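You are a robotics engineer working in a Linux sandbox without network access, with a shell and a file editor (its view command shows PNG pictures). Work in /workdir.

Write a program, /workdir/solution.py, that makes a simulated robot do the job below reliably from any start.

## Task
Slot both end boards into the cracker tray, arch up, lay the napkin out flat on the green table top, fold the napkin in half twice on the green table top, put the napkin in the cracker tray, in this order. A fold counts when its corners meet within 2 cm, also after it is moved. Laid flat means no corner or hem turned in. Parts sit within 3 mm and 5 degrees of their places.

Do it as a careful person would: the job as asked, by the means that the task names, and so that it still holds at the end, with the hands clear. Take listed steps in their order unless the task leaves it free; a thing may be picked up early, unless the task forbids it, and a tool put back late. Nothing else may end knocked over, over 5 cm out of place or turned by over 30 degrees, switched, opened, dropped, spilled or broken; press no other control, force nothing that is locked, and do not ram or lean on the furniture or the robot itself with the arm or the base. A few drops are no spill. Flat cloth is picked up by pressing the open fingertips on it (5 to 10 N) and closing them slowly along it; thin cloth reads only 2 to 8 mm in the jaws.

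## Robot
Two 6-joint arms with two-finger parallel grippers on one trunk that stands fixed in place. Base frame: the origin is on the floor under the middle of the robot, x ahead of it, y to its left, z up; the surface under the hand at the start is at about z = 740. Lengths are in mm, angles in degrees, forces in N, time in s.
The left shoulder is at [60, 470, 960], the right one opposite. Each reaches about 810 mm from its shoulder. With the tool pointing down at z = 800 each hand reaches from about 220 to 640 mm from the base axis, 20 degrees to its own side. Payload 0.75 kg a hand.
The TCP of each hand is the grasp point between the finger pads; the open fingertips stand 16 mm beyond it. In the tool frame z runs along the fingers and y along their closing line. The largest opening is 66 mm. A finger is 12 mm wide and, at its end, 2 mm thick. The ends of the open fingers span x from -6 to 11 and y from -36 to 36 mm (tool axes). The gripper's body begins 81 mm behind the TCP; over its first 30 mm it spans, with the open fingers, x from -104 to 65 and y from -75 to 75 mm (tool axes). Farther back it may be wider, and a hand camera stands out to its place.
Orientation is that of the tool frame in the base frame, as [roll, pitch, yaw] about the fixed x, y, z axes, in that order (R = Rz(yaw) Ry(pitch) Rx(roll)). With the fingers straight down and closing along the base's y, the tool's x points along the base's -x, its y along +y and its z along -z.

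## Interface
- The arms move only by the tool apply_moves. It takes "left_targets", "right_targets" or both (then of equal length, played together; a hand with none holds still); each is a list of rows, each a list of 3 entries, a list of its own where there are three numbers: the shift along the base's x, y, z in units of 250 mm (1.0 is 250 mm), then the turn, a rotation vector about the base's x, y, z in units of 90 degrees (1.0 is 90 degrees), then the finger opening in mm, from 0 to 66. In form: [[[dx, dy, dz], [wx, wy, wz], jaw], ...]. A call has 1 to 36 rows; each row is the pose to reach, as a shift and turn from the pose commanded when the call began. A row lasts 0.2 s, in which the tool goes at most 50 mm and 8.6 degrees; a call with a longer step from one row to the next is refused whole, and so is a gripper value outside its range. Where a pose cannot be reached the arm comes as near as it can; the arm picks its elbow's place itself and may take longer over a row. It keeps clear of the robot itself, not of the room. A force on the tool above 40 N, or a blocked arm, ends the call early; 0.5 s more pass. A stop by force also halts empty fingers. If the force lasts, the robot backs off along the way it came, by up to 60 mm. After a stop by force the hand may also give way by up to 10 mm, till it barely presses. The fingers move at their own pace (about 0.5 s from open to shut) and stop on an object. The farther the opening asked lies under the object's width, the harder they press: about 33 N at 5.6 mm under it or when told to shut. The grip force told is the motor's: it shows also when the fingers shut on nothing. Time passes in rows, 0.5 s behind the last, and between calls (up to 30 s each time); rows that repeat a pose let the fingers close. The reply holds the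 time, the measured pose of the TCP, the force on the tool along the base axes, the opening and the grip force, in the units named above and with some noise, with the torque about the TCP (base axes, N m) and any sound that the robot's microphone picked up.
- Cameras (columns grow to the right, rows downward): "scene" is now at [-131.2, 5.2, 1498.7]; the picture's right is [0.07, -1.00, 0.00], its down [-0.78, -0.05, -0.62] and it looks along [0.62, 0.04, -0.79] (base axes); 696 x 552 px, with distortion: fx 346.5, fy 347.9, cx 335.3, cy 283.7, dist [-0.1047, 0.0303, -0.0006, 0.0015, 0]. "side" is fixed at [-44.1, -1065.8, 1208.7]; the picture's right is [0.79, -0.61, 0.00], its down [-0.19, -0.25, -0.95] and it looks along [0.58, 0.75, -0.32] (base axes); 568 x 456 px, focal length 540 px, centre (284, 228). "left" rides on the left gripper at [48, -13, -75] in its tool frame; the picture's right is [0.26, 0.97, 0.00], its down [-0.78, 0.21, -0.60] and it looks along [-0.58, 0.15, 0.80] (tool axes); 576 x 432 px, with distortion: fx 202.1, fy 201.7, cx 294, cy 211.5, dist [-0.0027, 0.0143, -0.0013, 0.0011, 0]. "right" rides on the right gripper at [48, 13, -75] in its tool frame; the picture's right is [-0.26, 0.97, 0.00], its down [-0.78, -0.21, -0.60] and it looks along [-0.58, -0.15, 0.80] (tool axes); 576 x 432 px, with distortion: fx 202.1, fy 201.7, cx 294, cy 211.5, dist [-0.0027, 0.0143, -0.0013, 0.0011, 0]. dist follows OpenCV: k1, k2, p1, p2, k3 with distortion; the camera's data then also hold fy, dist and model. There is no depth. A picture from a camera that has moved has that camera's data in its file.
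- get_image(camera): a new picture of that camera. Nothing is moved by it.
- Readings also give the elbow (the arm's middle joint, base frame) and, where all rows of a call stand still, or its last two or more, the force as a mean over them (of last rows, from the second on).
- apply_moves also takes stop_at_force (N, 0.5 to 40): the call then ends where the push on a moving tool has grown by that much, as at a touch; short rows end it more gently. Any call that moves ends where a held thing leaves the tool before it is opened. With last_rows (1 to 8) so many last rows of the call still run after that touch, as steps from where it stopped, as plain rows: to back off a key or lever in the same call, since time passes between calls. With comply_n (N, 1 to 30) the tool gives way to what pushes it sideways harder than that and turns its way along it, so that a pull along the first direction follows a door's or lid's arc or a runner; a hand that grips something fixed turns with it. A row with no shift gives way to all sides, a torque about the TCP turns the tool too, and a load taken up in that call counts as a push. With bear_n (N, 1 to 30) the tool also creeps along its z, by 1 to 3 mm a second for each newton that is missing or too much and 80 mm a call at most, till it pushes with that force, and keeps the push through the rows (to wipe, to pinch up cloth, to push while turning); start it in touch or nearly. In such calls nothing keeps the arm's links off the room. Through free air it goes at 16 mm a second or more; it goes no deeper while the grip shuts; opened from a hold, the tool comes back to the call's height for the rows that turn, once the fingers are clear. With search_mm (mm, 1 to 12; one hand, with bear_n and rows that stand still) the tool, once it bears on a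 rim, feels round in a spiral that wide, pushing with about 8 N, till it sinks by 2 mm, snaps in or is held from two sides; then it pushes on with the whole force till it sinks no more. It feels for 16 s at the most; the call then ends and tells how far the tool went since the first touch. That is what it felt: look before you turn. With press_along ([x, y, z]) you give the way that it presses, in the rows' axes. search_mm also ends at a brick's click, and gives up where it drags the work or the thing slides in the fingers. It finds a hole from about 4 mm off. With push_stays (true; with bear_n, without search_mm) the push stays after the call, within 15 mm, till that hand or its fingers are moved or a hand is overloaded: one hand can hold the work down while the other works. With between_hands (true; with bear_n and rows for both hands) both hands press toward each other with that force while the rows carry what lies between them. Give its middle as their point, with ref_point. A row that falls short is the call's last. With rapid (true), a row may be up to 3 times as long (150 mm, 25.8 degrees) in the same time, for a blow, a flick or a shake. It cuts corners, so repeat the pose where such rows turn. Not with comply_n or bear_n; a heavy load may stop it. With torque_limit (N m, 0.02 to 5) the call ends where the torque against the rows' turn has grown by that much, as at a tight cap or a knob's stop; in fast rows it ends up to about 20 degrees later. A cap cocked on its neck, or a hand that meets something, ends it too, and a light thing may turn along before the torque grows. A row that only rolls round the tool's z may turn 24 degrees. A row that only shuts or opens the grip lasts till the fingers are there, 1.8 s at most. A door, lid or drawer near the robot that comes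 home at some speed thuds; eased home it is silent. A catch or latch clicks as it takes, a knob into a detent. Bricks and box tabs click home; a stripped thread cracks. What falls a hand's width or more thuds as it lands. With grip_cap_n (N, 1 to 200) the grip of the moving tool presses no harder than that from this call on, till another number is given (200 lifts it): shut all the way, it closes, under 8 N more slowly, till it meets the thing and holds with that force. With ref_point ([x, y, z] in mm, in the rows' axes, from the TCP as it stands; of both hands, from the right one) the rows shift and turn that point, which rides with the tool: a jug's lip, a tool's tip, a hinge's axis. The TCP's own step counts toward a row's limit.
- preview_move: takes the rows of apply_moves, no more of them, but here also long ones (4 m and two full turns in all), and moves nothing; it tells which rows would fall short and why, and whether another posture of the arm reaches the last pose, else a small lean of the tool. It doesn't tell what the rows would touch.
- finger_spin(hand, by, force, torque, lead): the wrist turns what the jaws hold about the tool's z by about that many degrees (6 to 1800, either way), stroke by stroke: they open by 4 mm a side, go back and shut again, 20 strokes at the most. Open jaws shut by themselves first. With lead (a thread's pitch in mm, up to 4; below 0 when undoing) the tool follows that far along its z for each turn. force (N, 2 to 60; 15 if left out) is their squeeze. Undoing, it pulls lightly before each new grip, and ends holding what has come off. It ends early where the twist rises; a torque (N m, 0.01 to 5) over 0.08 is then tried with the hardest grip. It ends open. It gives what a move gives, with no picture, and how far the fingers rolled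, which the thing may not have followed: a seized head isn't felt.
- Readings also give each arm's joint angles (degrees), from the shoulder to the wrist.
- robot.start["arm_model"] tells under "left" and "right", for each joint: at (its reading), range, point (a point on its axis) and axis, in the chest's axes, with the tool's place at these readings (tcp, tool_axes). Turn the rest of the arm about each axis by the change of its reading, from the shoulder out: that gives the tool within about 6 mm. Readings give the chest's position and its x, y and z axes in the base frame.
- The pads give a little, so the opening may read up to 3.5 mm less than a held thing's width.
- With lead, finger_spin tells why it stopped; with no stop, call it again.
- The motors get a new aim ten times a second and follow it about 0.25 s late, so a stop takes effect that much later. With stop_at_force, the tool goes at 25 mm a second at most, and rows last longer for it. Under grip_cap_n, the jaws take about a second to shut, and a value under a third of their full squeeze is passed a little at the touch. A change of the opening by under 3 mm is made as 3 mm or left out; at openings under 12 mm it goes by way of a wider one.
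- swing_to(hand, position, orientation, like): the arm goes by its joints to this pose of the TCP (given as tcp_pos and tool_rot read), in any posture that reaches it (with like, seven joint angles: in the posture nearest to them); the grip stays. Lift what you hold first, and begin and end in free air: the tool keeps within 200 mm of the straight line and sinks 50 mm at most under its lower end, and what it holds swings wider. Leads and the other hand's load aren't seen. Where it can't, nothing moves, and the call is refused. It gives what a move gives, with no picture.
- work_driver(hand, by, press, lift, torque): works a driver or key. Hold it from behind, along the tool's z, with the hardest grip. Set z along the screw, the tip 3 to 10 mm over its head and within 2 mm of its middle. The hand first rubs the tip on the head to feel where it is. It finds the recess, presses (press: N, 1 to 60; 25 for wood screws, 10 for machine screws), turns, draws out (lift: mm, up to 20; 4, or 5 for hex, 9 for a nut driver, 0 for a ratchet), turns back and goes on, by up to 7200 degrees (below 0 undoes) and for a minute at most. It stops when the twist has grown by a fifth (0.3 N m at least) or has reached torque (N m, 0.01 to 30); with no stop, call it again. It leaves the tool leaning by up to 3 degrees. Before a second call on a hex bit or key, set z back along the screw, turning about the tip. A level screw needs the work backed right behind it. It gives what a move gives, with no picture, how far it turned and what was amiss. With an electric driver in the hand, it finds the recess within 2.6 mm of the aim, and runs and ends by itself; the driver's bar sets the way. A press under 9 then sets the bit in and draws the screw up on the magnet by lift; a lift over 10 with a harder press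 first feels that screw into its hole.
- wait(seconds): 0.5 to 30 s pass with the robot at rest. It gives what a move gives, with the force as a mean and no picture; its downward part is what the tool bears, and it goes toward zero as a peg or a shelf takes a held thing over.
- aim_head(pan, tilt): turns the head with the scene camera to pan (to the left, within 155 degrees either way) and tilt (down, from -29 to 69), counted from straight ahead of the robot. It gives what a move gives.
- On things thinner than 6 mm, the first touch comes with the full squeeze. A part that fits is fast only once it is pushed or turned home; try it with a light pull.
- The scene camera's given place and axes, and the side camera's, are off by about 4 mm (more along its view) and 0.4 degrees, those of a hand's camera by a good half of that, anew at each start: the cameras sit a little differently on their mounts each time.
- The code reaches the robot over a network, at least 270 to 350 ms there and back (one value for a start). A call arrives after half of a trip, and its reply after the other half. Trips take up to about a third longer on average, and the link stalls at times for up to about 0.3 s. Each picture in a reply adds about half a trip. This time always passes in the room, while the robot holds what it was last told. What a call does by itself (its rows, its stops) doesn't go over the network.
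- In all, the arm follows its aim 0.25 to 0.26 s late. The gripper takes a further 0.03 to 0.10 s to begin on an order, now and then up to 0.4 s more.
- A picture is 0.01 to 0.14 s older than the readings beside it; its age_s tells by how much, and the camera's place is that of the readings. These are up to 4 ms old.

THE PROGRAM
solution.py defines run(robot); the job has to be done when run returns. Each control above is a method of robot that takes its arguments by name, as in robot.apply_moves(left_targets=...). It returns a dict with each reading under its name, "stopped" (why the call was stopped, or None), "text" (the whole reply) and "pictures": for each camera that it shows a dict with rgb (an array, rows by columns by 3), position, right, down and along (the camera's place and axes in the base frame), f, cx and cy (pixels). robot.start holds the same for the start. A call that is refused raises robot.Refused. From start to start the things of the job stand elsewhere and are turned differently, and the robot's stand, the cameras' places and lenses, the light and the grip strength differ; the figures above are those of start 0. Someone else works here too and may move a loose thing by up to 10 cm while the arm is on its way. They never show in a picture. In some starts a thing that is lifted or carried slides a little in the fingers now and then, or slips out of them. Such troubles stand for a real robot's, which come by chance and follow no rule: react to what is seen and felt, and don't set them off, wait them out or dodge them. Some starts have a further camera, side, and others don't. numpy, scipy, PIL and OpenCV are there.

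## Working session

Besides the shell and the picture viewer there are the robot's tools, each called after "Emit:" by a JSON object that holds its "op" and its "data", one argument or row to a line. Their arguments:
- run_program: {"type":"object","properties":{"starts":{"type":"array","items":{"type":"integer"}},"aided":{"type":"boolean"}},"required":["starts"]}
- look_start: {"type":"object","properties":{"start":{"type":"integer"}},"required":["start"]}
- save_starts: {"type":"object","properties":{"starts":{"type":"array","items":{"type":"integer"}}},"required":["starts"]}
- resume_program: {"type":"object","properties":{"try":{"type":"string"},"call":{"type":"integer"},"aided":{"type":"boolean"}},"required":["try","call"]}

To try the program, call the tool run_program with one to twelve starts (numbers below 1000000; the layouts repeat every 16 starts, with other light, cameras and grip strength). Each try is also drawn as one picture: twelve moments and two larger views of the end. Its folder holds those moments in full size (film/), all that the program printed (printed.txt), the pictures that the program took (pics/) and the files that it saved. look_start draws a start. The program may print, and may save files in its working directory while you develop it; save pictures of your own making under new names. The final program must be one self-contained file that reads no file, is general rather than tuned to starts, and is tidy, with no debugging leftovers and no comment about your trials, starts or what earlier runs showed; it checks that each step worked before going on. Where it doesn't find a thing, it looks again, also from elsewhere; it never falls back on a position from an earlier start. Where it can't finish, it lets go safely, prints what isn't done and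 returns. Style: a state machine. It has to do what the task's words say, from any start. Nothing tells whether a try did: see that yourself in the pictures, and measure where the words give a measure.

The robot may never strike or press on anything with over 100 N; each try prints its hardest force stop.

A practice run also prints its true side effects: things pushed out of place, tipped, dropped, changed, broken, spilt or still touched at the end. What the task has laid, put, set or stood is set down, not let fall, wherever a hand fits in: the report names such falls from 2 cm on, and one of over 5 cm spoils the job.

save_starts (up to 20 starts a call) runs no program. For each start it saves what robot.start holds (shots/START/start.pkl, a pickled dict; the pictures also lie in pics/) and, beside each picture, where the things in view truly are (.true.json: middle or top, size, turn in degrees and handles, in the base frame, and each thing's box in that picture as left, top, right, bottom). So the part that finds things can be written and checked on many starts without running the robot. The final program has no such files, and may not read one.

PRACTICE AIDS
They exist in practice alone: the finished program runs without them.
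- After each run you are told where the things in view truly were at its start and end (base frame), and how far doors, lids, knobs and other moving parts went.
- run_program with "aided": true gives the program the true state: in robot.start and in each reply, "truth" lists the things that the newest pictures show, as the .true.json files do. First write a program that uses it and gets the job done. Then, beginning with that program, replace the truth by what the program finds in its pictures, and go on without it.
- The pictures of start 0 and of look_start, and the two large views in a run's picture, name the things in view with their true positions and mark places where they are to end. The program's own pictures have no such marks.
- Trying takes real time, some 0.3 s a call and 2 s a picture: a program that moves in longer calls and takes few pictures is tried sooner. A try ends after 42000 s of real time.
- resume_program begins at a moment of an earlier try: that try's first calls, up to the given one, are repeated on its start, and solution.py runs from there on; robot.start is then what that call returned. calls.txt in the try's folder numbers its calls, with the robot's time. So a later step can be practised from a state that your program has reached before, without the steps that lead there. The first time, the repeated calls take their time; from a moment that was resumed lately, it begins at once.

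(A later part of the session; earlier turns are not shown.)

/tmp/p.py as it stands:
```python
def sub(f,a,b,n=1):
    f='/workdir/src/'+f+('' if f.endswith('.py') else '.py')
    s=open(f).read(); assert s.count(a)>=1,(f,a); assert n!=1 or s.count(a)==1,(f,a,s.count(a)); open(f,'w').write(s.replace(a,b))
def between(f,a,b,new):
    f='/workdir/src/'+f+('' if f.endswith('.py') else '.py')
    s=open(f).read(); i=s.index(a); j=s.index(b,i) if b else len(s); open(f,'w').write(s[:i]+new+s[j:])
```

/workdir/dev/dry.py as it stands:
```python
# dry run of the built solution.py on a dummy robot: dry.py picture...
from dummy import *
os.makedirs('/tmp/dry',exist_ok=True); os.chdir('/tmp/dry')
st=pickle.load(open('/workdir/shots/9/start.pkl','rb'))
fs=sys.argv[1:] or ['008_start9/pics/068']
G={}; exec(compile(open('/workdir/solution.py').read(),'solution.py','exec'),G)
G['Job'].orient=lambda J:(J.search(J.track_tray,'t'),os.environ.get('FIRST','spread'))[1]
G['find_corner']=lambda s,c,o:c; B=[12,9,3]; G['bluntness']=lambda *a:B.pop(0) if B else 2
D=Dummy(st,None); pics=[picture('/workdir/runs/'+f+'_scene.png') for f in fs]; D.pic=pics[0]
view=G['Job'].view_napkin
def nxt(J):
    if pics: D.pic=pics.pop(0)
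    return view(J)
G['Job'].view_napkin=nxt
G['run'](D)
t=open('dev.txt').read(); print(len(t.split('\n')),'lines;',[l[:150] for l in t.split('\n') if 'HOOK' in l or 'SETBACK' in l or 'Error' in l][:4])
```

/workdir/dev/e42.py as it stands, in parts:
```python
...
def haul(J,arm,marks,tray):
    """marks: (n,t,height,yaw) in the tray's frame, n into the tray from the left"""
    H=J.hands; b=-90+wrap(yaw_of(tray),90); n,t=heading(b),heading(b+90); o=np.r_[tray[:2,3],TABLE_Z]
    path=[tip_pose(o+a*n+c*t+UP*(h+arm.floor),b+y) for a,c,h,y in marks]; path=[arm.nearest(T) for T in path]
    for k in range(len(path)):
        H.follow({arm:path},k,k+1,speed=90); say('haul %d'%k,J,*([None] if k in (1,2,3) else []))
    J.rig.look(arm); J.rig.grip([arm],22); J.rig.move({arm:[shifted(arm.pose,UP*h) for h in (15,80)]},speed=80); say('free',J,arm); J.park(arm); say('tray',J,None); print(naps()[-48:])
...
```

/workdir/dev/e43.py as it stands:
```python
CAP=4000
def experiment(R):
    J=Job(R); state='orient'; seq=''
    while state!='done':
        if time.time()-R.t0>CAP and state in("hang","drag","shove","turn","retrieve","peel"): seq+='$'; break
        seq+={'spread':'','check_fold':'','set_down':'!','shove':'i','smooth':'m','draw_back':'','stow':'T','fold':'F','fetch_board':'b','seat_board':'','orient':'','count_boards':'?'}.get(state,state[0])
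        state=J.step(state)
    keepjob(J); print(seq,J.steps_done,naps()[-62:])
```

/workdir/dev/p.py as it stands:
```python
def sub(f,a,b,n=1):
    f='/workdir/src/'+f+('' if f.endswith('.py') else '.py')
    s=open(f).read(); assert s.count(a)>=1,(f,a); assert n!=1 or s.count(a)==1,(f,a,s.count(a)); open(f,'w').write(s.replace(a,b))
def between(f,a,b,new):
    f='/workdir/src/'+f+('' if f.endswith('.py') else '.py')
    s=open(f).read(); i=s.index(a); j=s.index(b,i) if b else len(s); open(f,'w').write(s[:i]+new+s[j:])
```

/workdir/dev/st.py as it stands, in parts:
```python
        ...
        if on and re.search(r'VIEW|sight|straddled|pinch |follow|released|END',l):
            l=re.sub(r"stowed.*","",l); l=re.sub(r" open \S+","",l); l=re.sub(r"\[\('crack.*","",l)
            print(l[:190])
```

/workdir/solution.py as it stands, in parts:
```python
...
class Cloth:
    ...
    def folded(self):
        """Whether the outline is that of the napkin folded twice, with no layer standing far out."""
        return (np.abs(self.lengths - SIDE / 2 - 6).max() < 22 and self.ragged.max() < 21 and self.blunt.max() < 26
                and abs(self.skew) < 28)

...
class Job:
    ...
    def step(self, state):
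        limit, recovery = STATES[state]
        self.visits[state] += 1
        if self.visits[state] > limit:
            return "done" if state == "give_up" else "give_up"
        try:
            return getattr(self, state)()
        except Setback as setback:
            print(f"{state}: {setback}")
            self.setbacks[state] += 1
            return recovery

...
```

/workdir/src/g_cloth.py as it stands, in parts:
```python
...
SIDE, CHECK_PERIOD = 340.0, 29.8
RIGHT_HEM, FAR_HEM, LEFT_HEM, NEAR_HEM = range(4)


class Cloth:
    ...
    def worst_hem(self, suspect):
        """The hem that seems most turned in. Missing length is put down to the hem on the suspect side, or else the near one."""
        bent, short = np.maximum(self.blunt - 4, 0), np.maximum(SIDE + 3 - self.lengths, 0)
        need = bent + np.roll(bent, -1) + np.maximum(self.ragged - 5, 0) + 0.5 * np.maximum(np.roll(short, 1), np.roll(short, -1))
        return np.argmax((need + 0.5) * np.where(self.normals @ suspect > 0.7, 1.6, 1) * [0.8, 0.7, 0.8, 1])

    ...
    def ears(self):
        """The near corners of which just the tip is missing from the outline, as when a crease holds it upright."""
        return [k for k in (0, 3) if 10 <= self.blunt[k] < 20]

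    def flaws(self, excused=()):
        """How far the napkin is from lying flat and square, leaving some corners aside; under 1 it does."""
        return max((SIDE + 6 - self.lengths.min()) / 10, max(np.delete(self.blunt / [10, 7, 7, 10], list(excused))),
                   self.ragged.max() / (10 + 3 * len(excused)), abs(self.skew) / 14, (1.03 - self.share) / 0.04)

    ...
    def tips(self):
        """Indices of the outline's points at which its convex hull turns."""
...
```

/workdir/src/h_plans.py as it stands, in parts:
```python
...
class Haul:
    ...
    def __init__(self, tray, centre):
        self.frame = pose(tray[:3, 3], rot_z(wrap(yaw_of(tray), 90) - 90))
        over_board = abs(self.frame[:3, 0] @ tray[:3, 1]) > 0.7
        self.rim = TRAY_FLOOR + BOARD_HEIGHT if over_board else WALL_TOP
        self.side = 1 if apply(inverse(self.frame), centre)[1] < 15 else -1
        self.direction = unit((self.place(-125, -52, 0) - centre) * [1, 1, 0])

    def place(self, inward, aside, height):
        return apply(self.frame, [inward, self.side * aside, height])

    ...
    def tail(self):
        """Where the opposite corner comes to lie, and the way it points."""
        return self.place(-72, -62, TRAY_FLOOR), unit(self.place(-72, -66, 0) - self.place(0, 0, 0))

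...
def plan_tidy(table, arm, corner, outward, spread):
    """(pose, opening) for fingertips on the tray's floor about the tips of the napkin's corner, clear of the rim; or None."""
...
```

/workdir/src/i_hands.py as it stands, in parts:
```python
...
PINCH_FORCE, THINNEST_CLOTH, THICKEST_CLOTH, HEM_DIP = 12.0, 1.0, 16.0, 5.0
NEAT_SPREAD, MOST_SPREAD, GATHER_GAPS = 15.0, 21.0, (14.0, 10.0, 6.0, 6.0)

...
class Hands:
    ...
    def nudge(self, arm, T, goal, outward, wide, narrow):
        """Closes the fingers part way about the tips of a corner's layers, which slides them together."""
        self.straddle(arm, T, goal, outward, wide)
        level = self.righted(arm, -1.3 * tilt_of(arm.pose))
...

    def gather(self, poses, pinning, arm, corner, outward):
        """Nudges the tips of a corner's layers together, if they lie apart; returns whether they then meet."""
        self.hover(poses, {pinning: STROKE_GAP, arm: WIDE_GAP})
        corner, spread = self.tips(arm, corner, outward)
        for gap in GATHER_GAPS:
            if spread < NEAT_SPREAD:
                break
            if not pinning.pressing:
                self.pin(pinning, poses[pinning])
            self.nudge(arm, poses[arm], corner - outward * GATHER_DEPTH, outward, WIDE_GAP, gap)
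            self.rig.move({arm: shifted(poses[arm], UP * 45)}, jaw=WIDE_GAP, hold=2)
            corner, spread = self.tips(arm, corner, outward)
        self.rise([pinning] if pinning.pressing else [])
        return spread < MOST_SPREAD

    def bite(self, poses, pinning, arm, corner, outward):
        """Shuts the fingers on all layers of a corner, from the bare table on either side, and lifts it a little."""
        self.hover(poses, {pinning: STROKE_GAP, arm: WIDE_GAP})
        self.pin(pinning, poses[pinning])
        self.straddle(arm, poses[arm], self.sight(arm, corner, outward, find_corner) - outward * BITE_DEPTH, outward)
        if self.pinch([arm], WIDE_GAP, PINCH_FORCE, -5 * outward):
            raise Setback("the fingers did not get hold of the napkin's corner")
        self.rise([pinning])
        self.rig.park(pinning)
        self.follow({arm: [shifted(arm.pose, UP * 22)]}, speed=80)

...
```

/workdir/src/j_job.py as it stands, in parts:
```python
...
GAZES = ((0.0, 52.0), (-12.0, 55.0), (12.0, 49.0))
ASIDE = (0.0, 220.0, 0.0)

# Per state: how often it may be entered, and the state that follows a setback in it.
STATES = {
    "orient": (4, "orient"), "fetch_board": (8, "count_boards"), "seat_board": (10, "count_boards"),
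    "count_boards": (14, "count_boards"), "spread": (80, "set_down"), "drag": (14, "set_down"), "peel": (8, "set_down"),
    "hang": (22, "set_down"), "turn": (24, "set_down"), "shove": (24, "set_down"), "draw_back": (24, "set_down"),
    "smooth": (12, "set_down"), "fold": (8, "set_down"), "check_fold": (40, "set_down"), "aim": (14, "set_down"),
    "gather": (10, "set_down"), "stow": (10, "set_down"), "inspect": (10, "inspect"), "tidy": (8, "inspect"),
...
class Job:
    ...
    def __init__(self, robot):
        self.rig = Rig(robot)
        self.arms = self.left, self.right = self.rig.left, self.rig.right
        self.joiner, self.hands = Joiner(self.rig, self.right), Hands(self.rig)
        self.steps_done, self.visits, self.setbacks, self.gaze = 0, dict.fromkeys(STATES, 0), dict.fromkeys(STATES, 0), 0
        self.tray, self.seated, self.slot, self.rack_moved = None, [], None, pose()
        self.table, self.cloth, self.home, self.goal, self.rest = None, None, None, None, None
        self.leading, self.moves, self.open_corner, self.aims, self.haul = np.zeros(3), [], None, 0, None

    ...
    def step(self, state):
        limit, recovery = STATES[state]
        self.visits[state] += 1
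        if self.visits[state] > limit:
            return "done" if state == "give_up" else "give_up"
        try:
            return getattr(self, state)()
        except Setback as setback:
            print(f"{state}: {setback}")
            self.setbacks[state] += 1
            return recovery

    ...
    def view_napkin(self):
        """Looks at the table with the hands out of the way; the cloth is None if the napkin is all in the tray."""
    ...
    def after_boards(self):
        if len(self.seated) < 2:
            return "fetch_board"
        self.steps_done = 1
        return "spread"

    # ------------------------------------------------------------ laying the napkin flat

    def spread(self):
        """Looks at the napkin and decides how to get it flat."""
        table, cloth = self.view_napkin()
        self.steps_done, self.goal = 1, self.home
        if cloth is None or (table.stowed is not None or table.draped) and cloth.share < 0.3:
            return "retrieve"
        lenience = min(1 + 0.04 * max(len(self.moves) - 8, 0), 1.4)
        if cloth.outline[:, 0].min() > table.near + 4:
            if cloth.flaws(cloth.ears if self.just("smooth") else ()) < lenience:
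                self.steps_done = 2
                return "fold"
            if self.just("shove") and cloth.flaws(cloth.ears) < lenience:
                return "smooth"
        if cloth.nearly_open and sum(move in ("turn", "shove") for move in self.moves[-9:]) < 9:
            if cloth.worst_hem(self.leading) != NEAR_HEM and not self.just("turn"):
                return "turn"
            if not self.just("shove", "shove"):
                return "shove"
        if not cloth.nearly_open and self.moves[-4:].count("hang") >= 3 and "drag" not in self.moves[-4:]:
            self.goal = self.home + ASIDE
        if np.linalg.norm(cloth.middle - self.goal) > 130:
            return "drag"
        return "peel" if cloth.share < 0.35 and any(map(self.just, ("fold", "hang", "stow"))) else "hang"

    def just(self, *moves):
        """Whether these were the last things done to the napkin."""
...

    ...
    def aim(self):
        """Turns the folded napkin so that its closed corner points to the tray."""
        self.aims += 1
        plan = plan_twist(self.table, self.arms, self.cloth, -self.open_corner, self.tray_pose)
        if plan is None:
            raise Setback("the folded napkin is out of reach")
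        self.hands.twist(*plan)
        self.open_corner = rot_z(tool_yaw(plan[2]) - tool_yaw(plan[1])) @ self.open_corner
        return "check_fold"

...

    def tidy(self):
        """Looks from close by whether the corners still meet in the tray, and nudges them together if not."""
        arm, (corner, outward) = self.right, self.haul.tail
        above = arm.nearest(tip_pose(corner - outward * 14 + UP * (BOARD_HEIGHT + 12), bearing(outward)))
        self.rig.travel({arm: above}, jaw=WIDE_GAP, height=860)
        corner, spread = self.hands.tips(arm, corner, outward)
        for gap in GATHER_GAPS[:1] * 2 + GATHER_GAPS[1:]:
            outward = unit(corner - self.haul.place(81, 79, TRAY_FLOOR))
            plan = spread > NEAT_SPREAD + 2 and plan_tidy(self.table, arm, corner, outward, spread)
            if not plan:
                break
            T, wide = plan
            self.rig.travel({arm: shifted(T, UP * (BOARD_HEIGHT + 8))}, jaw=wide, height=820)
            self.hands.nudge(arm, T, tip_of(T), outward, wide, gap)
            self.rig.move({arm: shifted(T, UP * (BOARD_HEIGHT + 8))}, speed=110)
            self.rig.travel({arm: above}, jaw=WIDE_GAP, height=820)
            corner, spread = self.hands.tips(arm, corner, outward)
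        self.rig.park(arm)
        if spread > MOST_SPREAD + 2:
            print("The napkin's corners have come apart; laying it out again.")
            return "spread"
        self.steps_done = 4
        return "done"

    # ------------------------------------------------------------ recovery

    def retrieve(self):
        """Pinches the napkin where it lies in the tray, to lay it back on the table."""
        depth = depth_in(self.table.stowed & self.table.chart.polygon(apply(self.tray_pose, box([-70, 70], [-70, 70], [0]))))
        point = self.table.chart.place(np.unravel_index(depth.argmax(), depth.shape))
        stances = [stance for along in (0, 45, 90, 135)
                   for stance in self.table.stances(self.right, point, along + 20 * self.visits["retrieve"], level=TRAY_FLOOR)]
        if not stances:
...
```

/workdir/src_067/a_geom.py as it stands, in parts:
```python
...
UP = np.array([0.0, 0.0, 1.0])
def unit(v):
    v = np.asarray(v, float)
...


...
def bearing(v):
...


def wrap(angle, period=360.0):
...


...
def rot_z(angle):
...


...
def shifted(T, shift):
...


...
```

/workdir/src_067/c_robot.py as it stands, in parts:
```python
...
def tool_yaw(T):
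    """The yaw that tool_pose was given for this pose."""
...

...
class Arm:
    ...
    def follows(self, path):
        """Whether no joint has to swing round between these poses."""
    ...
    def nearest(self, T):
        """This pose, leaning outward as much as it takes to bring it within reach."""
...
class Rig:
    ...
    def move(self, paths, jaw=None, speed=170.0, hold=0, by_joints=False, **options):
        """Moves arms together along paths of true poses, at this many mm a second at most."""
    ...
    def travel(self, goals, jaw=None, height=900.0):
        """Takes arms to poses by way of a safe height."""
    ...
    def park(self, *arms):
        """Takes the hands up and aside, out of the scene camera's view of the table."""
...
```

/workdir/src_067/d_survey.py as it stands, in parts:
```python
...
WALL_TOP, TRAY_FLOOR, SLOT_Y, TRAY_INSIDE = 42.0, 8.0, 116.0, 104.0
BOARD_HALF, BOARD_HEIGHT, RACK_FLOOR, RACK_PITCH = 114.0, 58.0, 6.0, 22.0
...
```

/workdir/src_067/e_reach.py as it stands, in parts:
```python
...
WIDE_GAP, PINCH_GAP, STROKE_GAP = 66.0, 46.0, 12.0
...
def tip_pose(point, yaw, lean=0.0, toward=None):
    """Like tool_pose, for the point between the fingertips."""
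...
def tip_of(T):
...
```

```bash
cd /workdir; cp -r src src_070; grep -h -E "smooth" runs/067_start*/dev.txt | cut -c1-160 | head; grep -A2 "===== check_fold" runs/067_start74/dev.txt | cut -c1-220; grep -h -A2 "===== check_fold" runs/067_start6[67]/dev.txt runs/065_start48/dev.txt | grep -v "==\|^--" | sed -E 's/stowed.*//; s/cloth \[\[.*\]\] //' | paste - - | cut -c1-230
cat > dev/p71.py <<'E'
from p import *
sub('g_cloth','''        """The near corners of which just the tip is missing from the outline, as when a crease holds it upright."""
        return [k for k in (0, 3) if 10 <= self.blunt[k] < 20]
''','''        """The corners of which just the tip is missing from the outline, as when a crease holds it upright."""
        return [k for k in range(4) if 1 <= self.blunt[k] / FLAT_BLUNTNESS[k] < 2]
''')
sub('g_cloth','self.blunt / [10, 7, 7, 10], list(excused))),','self.blunt / FLAT_BLUNTNESS, list(excused)), default=0),')
sub('g_cloth','(10 + 3 * len(excused)), abs(self.skew) / 14','(12 + 2 * len(excused)), abs(self.skew) / 16')
sub('g_cloth','RIGHT_HEM, FAR_HEM, LEFT_HEM, NEAR_HEM = range(4)\n','RIGHT_HEM, FAR_HEM, LEFT_HEM, NEAR_HEM = range(4)\nFLAT_BLUNTNESS = (9.0, 7.0, 7.0, 9.0)\n')
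between('j_job','        lenience = min(','        if not cloth.nearly_open and self.moves','''        lenience = min(1 + 0.04 * max(len(self.moves) - 8, 0), 1.4)
        if cloth.outline[:, 0].min() > table.near + 4:
            if cloth.flaws(cloth.ears if self.just("smooth") else ()) < (1 if cloth.ears else lenience):
                self.steps_done = 2
                return "fold"
            if self.just("shove") and cloth.flaws(cloth.ears) < lenience:
                return "smooth"
        if self.just("turn") and cloth.share > 0.74:
            return "shove"
        if cloth.nearly_open and sum(move in ("turn", "shove") for move in self.moves[-8:]) < 8:
            if cloth.worst_hem(self.leading) == NEAR_HEM:
                if not self.just("shove", "shove"):
                    return "shove"
            elif self.just("shove") or "turn" not in self.moves[-3:]:
                return "turn"
''')
sub('j_job','''        table, cloth = self.view_napkin()
        self.steps_done, self.goal = 1, self.home
''','''        table, cloth = self.view_napkin()
        self.steps_done, self.goal = 1, self.home
        if time.monotonic() > self.deadline:
            return "give_up"
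''')
sub('j_job','''        self.joiner, self.hands =''','''        self.deadline = time.monotonic() + PATIENCE
        self.joiner, self.hands =''')
sub('j_job','ASIDE = (0.0, 220.0, 0.0)\n','''ASIDE = (0.0, 220.0, 0.0)

# Seconds after which laying the napkin out is given up.
PATIENCE = 3800.0

# The share of the fingertips' turn that the cloth under them follows.
TWIST_YIELD = 0.75
''')
sub('j_job','rot_z(tool_yaw(plan[2]) - tool_yaw(plan[1])) @','rot_z(TWIST_YIELD * wrap(tool_yaw(plan[2]) - tool_yaw(plan[1]))) @')
sub('j_job','''        try:
            return getattr(self, state)()
''','''        try:
            print(state.replace("_", " "), end="; ")
            return getattr(self, state)()
''')
sub('j_job','''            print(f"{state}: {setback}")''','''            print(f"Setback: {setback}.")''')
between('j_job','    def tidy(','    # ------------------------------------------------------------ recovery','''    def tidy(self):
        """Looks from close by whether the corners still meet in the tray, and nudges them together if not."""
        arm, (corner, outward) = self.right, self.haul.tail
        above = arm.nearest(tip_pose(corner - outward * 14 + UP * (BOARD_HEIGHT + 12), bearing(outward)))
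        self.rig.travel({arm: above}, jaw=WIDE_GAP, height=860)
        corner, spread = self.hands.tips(arm, corner, outward)
        for gap in TIDY_GAPS:
            outward = unit(corner - self.haul.end)
            plan = spread > TIDY_SPREAD and plan_tidy(self.table, arm, corner, outward, spread)
            if not plan:
                break
            self.hands.tidy(arm, *plan, outward, gap)
            self.rig.travel({arm: above}, jaw=WIDE_GAP, height=820)
            corner, spread = self.hands.tips(arm, corner, outward)
        self.rig.park(arm)
        if spread > TIDY_SPREAD + 5:
            print("The napkin's corners have come apart; laying it out again.")
            return "spread"
        self.steps_done = 4
        return "done"

''')
sub('i_hands','''    def bite(''','''    def tidy(self, arm, T, wide, outward, narrow):
        """Reaches into the tray and nudges the tips of a corner's layers together there."""
        over = shifted(T, UP * (BOARD_HEIGHT + 8))
        self.rig.travel({arm: over}, jaw=wide, height=820)
        self.nudge(arm, T, tip_of(T), outward, wide, narrow)
        self.rig.move({arm: over}, speed=110)

    def bite(''')
sub('i_hands','NEAT_SPREAD, MOST_SPREAD, GATHER_GAPS = 15.0, 21.0, (14.0, 10.0, 6.0, 6.0)','''
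# Spreads of a corner's tips that are left alone, as the hand camera reads them, and the openings that narrow wider ones.
NEAT_SPREAD, GATHER_GAPS = 17.0, (14.0, 10.0, 8.0, 6.0)
TIDY_SPREAD, TIDY_GAPS = 18.5, (14.0, 12.0, 10.0, 6.0, 6.0)''')
sub('i_hands','spread < MOST_SPREAD','spread < NEAT_SPREAD + 5')
sub('h_plans','''        self.direction = unit((self.place(-125, -52, 0) - centre) * [1, 1, 0])
''','''        self.direction = unit((self.place(-125, -52, 0) - centre) * [1, 1, 0])
        self.end = self.place(81, 79, TRAY_FLOOR)
''')
sub('h_plans','''        return self.place(-72, -62, TRAY_FLOOR), unit(self.place(-72, -66, 0) - self.place(0, 0, 0))''','''        corner = self.place(-72, -62, TRAY_FLOOR)
        return corner, unit(corner - self.end)''')
sub('j_job','''            return "spread"
        self.steps_done = 3
        return "check_fold"
''','''            return "spread"
        self.steps_done = 3
        return "check_fold"
''')
E
cd dev; python3 p71.py; cd ..; head -20 src/a_geom.py; sed -n '/^def wrap/,/^def /p' src/a_geom.py; sed -n '/^def plan_smoothing/,/^def /p' src/h_plans.py; cat dev/dryall.sh build.sh
```

```text
[188 t487 r3188] ===== check_fold
[190 t493 r3207] VIEW (419,-87,2) (456,-56,1) (431,-80,1) (436,-66,2) top 37 open 0.27 d [14 15 22 27 35 48] stowed False near 226.0
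[190 t493 r3207]    cloth [[264, -69], [460, -91], [451, 97], [276, 92]] len [197. 188. 175. 161.] blunt [ 9. 30.  1.  6.] rag [14. 16.  5.  9.] area 0.27 skew -10 flaws 19.0
[150 t358 r2418] VIEW (449,-76,2) (442,-73,1) (443,-82,2) (402,13,3) top 34 open 0.25 d [  8   8   9  95 101 103] 	[150 t358 r2418]    len [181. 167. 177. 168.] blunt [6. 4. 2. 4.] rag [3. 8. 3. 2.] area 0.26 skew 10 flaws 19.2
[159 t384 r2641] VIEW (428,105,1) (436,89,1) (445,91,3) (358,36,2) top 35 open 0.26 d [  9  18  22  94  98 103] 	[159 t384 r2641]    len [165. 184. 156. 170.] blunt [ 0. 15. 10.  1.] rag [20. 17. 10.  5.] area 0.24 skew -10 flaws 
[168 t405 r2750] VIEW (380,115,1) (392,103,1) (399,109,3) (347,20,2) top 20 open 0.25 d [  9  17  20  94 101 103] 	[168 t405 r2750]    len [165. 181. 157. 171.] blunt [1. 6. 9. 1.] rag [5. 8. 6. 1.] area 0.24 skew 2 flaws 19.6
[184 t434 r2961] VIEW (389,114,4) (391,104,1) (396,110,5) (347,20,2) top 21 open 0.25 d [  8   9  11  95 103 103] 	[184 t434 r2961]    len [166. 177. 157. 172.] blunt [2. 6. 2. 1.] rag [5. 7. 6. 1.] area 0.24 skew -5 flaws 19.7
[217 t544 r3801] VIEW (454,-34,1) (452,-19,17) (439,-49,9) (459,-21,6) top 28 open 0.26 d [13 15 22 23 34 35] 	[217 t544 r3801]    len [177. 184. 178. 176.] blunt [10. 19.  1.  9.] rag [10.  8.  2.  6.] area 0.27 skew -6 flaws 19.
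[226 t569 r4020] VIEW (424,150,1) (409,144,17) (441,140,9) (409,151,5) top 28 open 0.27 d [14 16 21 23 33 34] 	[226 t569 r4020]    len [174. 175. 185. 173.] blunt [10.  5. 22.  2.] rag [ 5.  9. 12.  7.] area 0.26 skew 12 flaws 19.
[235 t591 r4183] VIEW (388,159,1) (375,148,17) (408,155,9) (374,154,5) top 29 open 0.28 d [13 15 22 23 34 35] 	[235 t591 r4183]    len [174. 175. 187. 175.] blunt [ 8.  2. 23.  3.] rag [ 4. 10. 14.  5.] area 0.27 skew 13 flaws 19.
[251 t622 r4472] VIEW (398,158,1) (381,147,17) (415,149,15) (384,150,4) top 28 open 0.27 d [14 16 24 26 33 34] 	[251 t622 r4472]    len [173. 178. 188. 170.] blunt [ 5.  4. 25.  4.] rag [ 4. 11. 13.  3.] area 0.27 skew 9 flaws 19.
[232 t545 r2348] VIEW (443,-70,1) (447,-73,2) (423,-89,1) (443,-69,3) top 30 open 0.27 d [ 2  5  6 28 28 29] 	[232 t545 r2348]    len [175. 191. 177. 169.] blunt [ 2. 20.  0.  2.] rag [10.  9.  1.  8.] area 0.27 skew -7 flaws 19.0
[241 t569 r2462] VIEW (392,-109,1) (394,-114,2) (365,-113,1) (391,-109,3) top 29 open 0.27 d [ 2  5  6 26 27 29] 	[241 t569 r2462]    len [175. 194. 175. 170.] blunt [ 1. 20.  1.  4.] rag [13.  9.  1.  8.] area 0.27 skew -6 flaws 
[314 t777 r3820] VIEW (436,-82,1) (458,-70,2) (455,-67,1) (456,-60,2) top 22 open 0.27 d [ 4  7 10 24 25 30] 	[314 t777 r3820]    len [175. 187. 175. 169.] blunt [ 2. 19.  0.  1.] rag [17. 12.  1.  4.] area 0.27 skew -4 flaws 19.0
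"""Assembles the cracker tray, lays the napkin flat, folds it twice and puts it in the tray."""
import itertools
import math

import cv2
import numpy as np
from scipy import ndimage, optimize, spatial
from scipy.spatial.transform import Rotation

# ---------------------------------------------------------------- geometry (mm, degrees)

TABLE_Z = 740.0
UP = np.array([0.0, 0.0, 1.0])


def unit(v):
    v = np.asarray(v, float)
    return v / max(np.linalg.norm(v), 1e-9)


def wrap(angle, period=360.0):
    return (angle + period / 2) % period - period / 2


def turn(vector):
def plan_smoothing(table, arms, corner, outward):
    """(arm, first pose, last pose) for fingertips that pass from inside the napkin to the tip of this corner; or None."""
    options = [(cost, arm, *path) for arm in arms for cost, path in table.strokes(arm, corner - np.outer([44, 11], outward))]
    return min(options, key=lambda option: option[0])[1:] if options else None


def fold_grasp(table, arms, ends):
cd /workdir/dev; python3 dry.py 026_start0/pics/034 026_start0/pics/047 063_start0/pics/102 063_start0/pics/111 061_start43/pics/119 061_start43/pics/128 063_start0/pics/111 063_start0/pics/083 060_start0/pics/154 060_start0/pics/165 060_start0/pics/165 060_start0/pics/193 2>&1 | tail -5
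#!/bin/bash
# build.sh            -> final program;  build.sh dev/x.py ... -> with harness and experiment
cd /workdir
if [ $# -eq 0 ]; then cat src/[a-z]_*.py > solution.py; else cat src/[a-z]_*.py dev/harness.py "$@" > solution.py; fi
python3 -m py_compile solution.py && rm -rf __pycache__; wc -l solution.py
```

```bash
cd /workdir; cat > dev/p72.py <<'E'
from p import *
sub('a_geom','import math\n','import math\nimport time\n')
sub('g_cloth','.max() < 22 and self.ragged.max() < 21 and self.blunt.max() < 26','.max() < 26 and self.ragged.max() < 23 and self.blunt.max() < 34')
sub('j_job','''        except Setback as setback:
            print(f"Setback: {setback}.")''','''        except (Setback, ArithmeticError, LookupError, RuntimeError, TypeError, ValueError, cv2.error) as setback:
            print(f"setback: {setback!r}")''')
E
cd dev; python3 p72.py; cd ..; ./build.sh dev/trace.py dev/e43.py; timeout 280 sh dev/dryall.sh | cut -c1-400; ./build.sh; python3 -m pyflakes solution.py 2>&1 | head; sed -n '/def spread/,/def just/p' solution.py
```

```text
2802 solution.py
orient; spread; hang; spread; drag; spread; shove; draw back; spread; turn; spread; shove; draw back; spread; fold; check fold; aim; check fold; gather; The napkin's corners do not meet; laying it out again.
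spread; peel; spread; retrieve; set down; spread; retrieve; set down; spread; retrieve; set down; spread; retrieve; set down; spread; retrieve; set down; spread; retrieve; set down; spread; give up; hditiFagpr!r!r!r!r!r!rg 1 unseen
calls 218 sim 483 real 49
187 lines; []
2663 solution.py
python3.13: No module named pyflakes
    def spread(self):
        """Looks at the napkin and decides how to get it flat."""
        table, cloth = self.view_napkin()
        self.steps_done, self.goal = 1, self.home
        if time.monotonic() > self.deadline:
            return "give_up"
        if cloth is None or (table.stowed is not None or table.draped) and cloth.share < 0.3:
            return "retrieve"
        lenience = min(1 + 0.04 * max(len(self.moves) - 8, 0), 1.4)
        if cloth.outline[:, 0].min() > table.near + 4:
            if cloth.flaws(cloth.ears if self.just("smooth") else ()) < (1 if cloth.ears else lenience):
                self.steps_done = 2
                return "fold"
            if self.just("shove") and cloth.flaws(cloth.ears) < lenience:
                return "smooth"
        if self.just("turn") and cloth.share > 0.74:
            return "shove"
        if cloth.nearly_open and sum(move in ("turn", "shove") for move in self.moves[-8:]) < 8:
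            if cloth.worst_hem(self.leading) == NEAR_HEM:
                if not self.just("shove", "shove"):
                    return "shove"
            elif self.just("shove") or "turn" not in self.moves[-3:]:
                return "turn"
        if not cloth.nearly_open and self.moves[-4:].count("hang") >= 3 and "drag" not in self.moves[-4:]:
            self.goal = self.home + ASIDE
        if np.linalg.norm(cloth.middle - self.goal) > 130:
            return "drag"
        return "peel" if cloth.share < 0.35 and any(map(self.just, ("fold", "hang", "stow"))) else "hang"

    def just(self, *moves):
```

```bash
cd /workdir; grep -n "bluntness\|find_corner" dev/dry.py
```

```text
8:G['find_corner']=lambda s,c,o:c; B=[12,9,3]; G['bluntness']=lambda *a:B.pop(0) if B else 2
```

```bash
cd /workdir; sed -i "8s/.*/G['find_corner']=lambda s,c,o:c; B=[30,20,10,40,22,10]; G['find_tips']=lambda s,c,o:np.array([c,c+[B.pop(0) if B else 2,0,0]])/" dev/dry.py; ./build.sh dev/trace.py dev/e43.py; timeout 280 sh dev/dryall.sh | cut -c1-400; ./build.sh; cp -r src src_071; grep -c "truth" solution.py
```

```text
2802 solution.py
orient; spread; hang; spread; drag; spread; shove; draw back; spread; turn; spread; shove; draw back; spread; fold; check fold; aim; check fold; gather; check fold; stow; inspect; tidy; hditiFagTit 4 unseen
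calls 162 sim 339 real 37
136 lines; []
2663 solution.py
0
```

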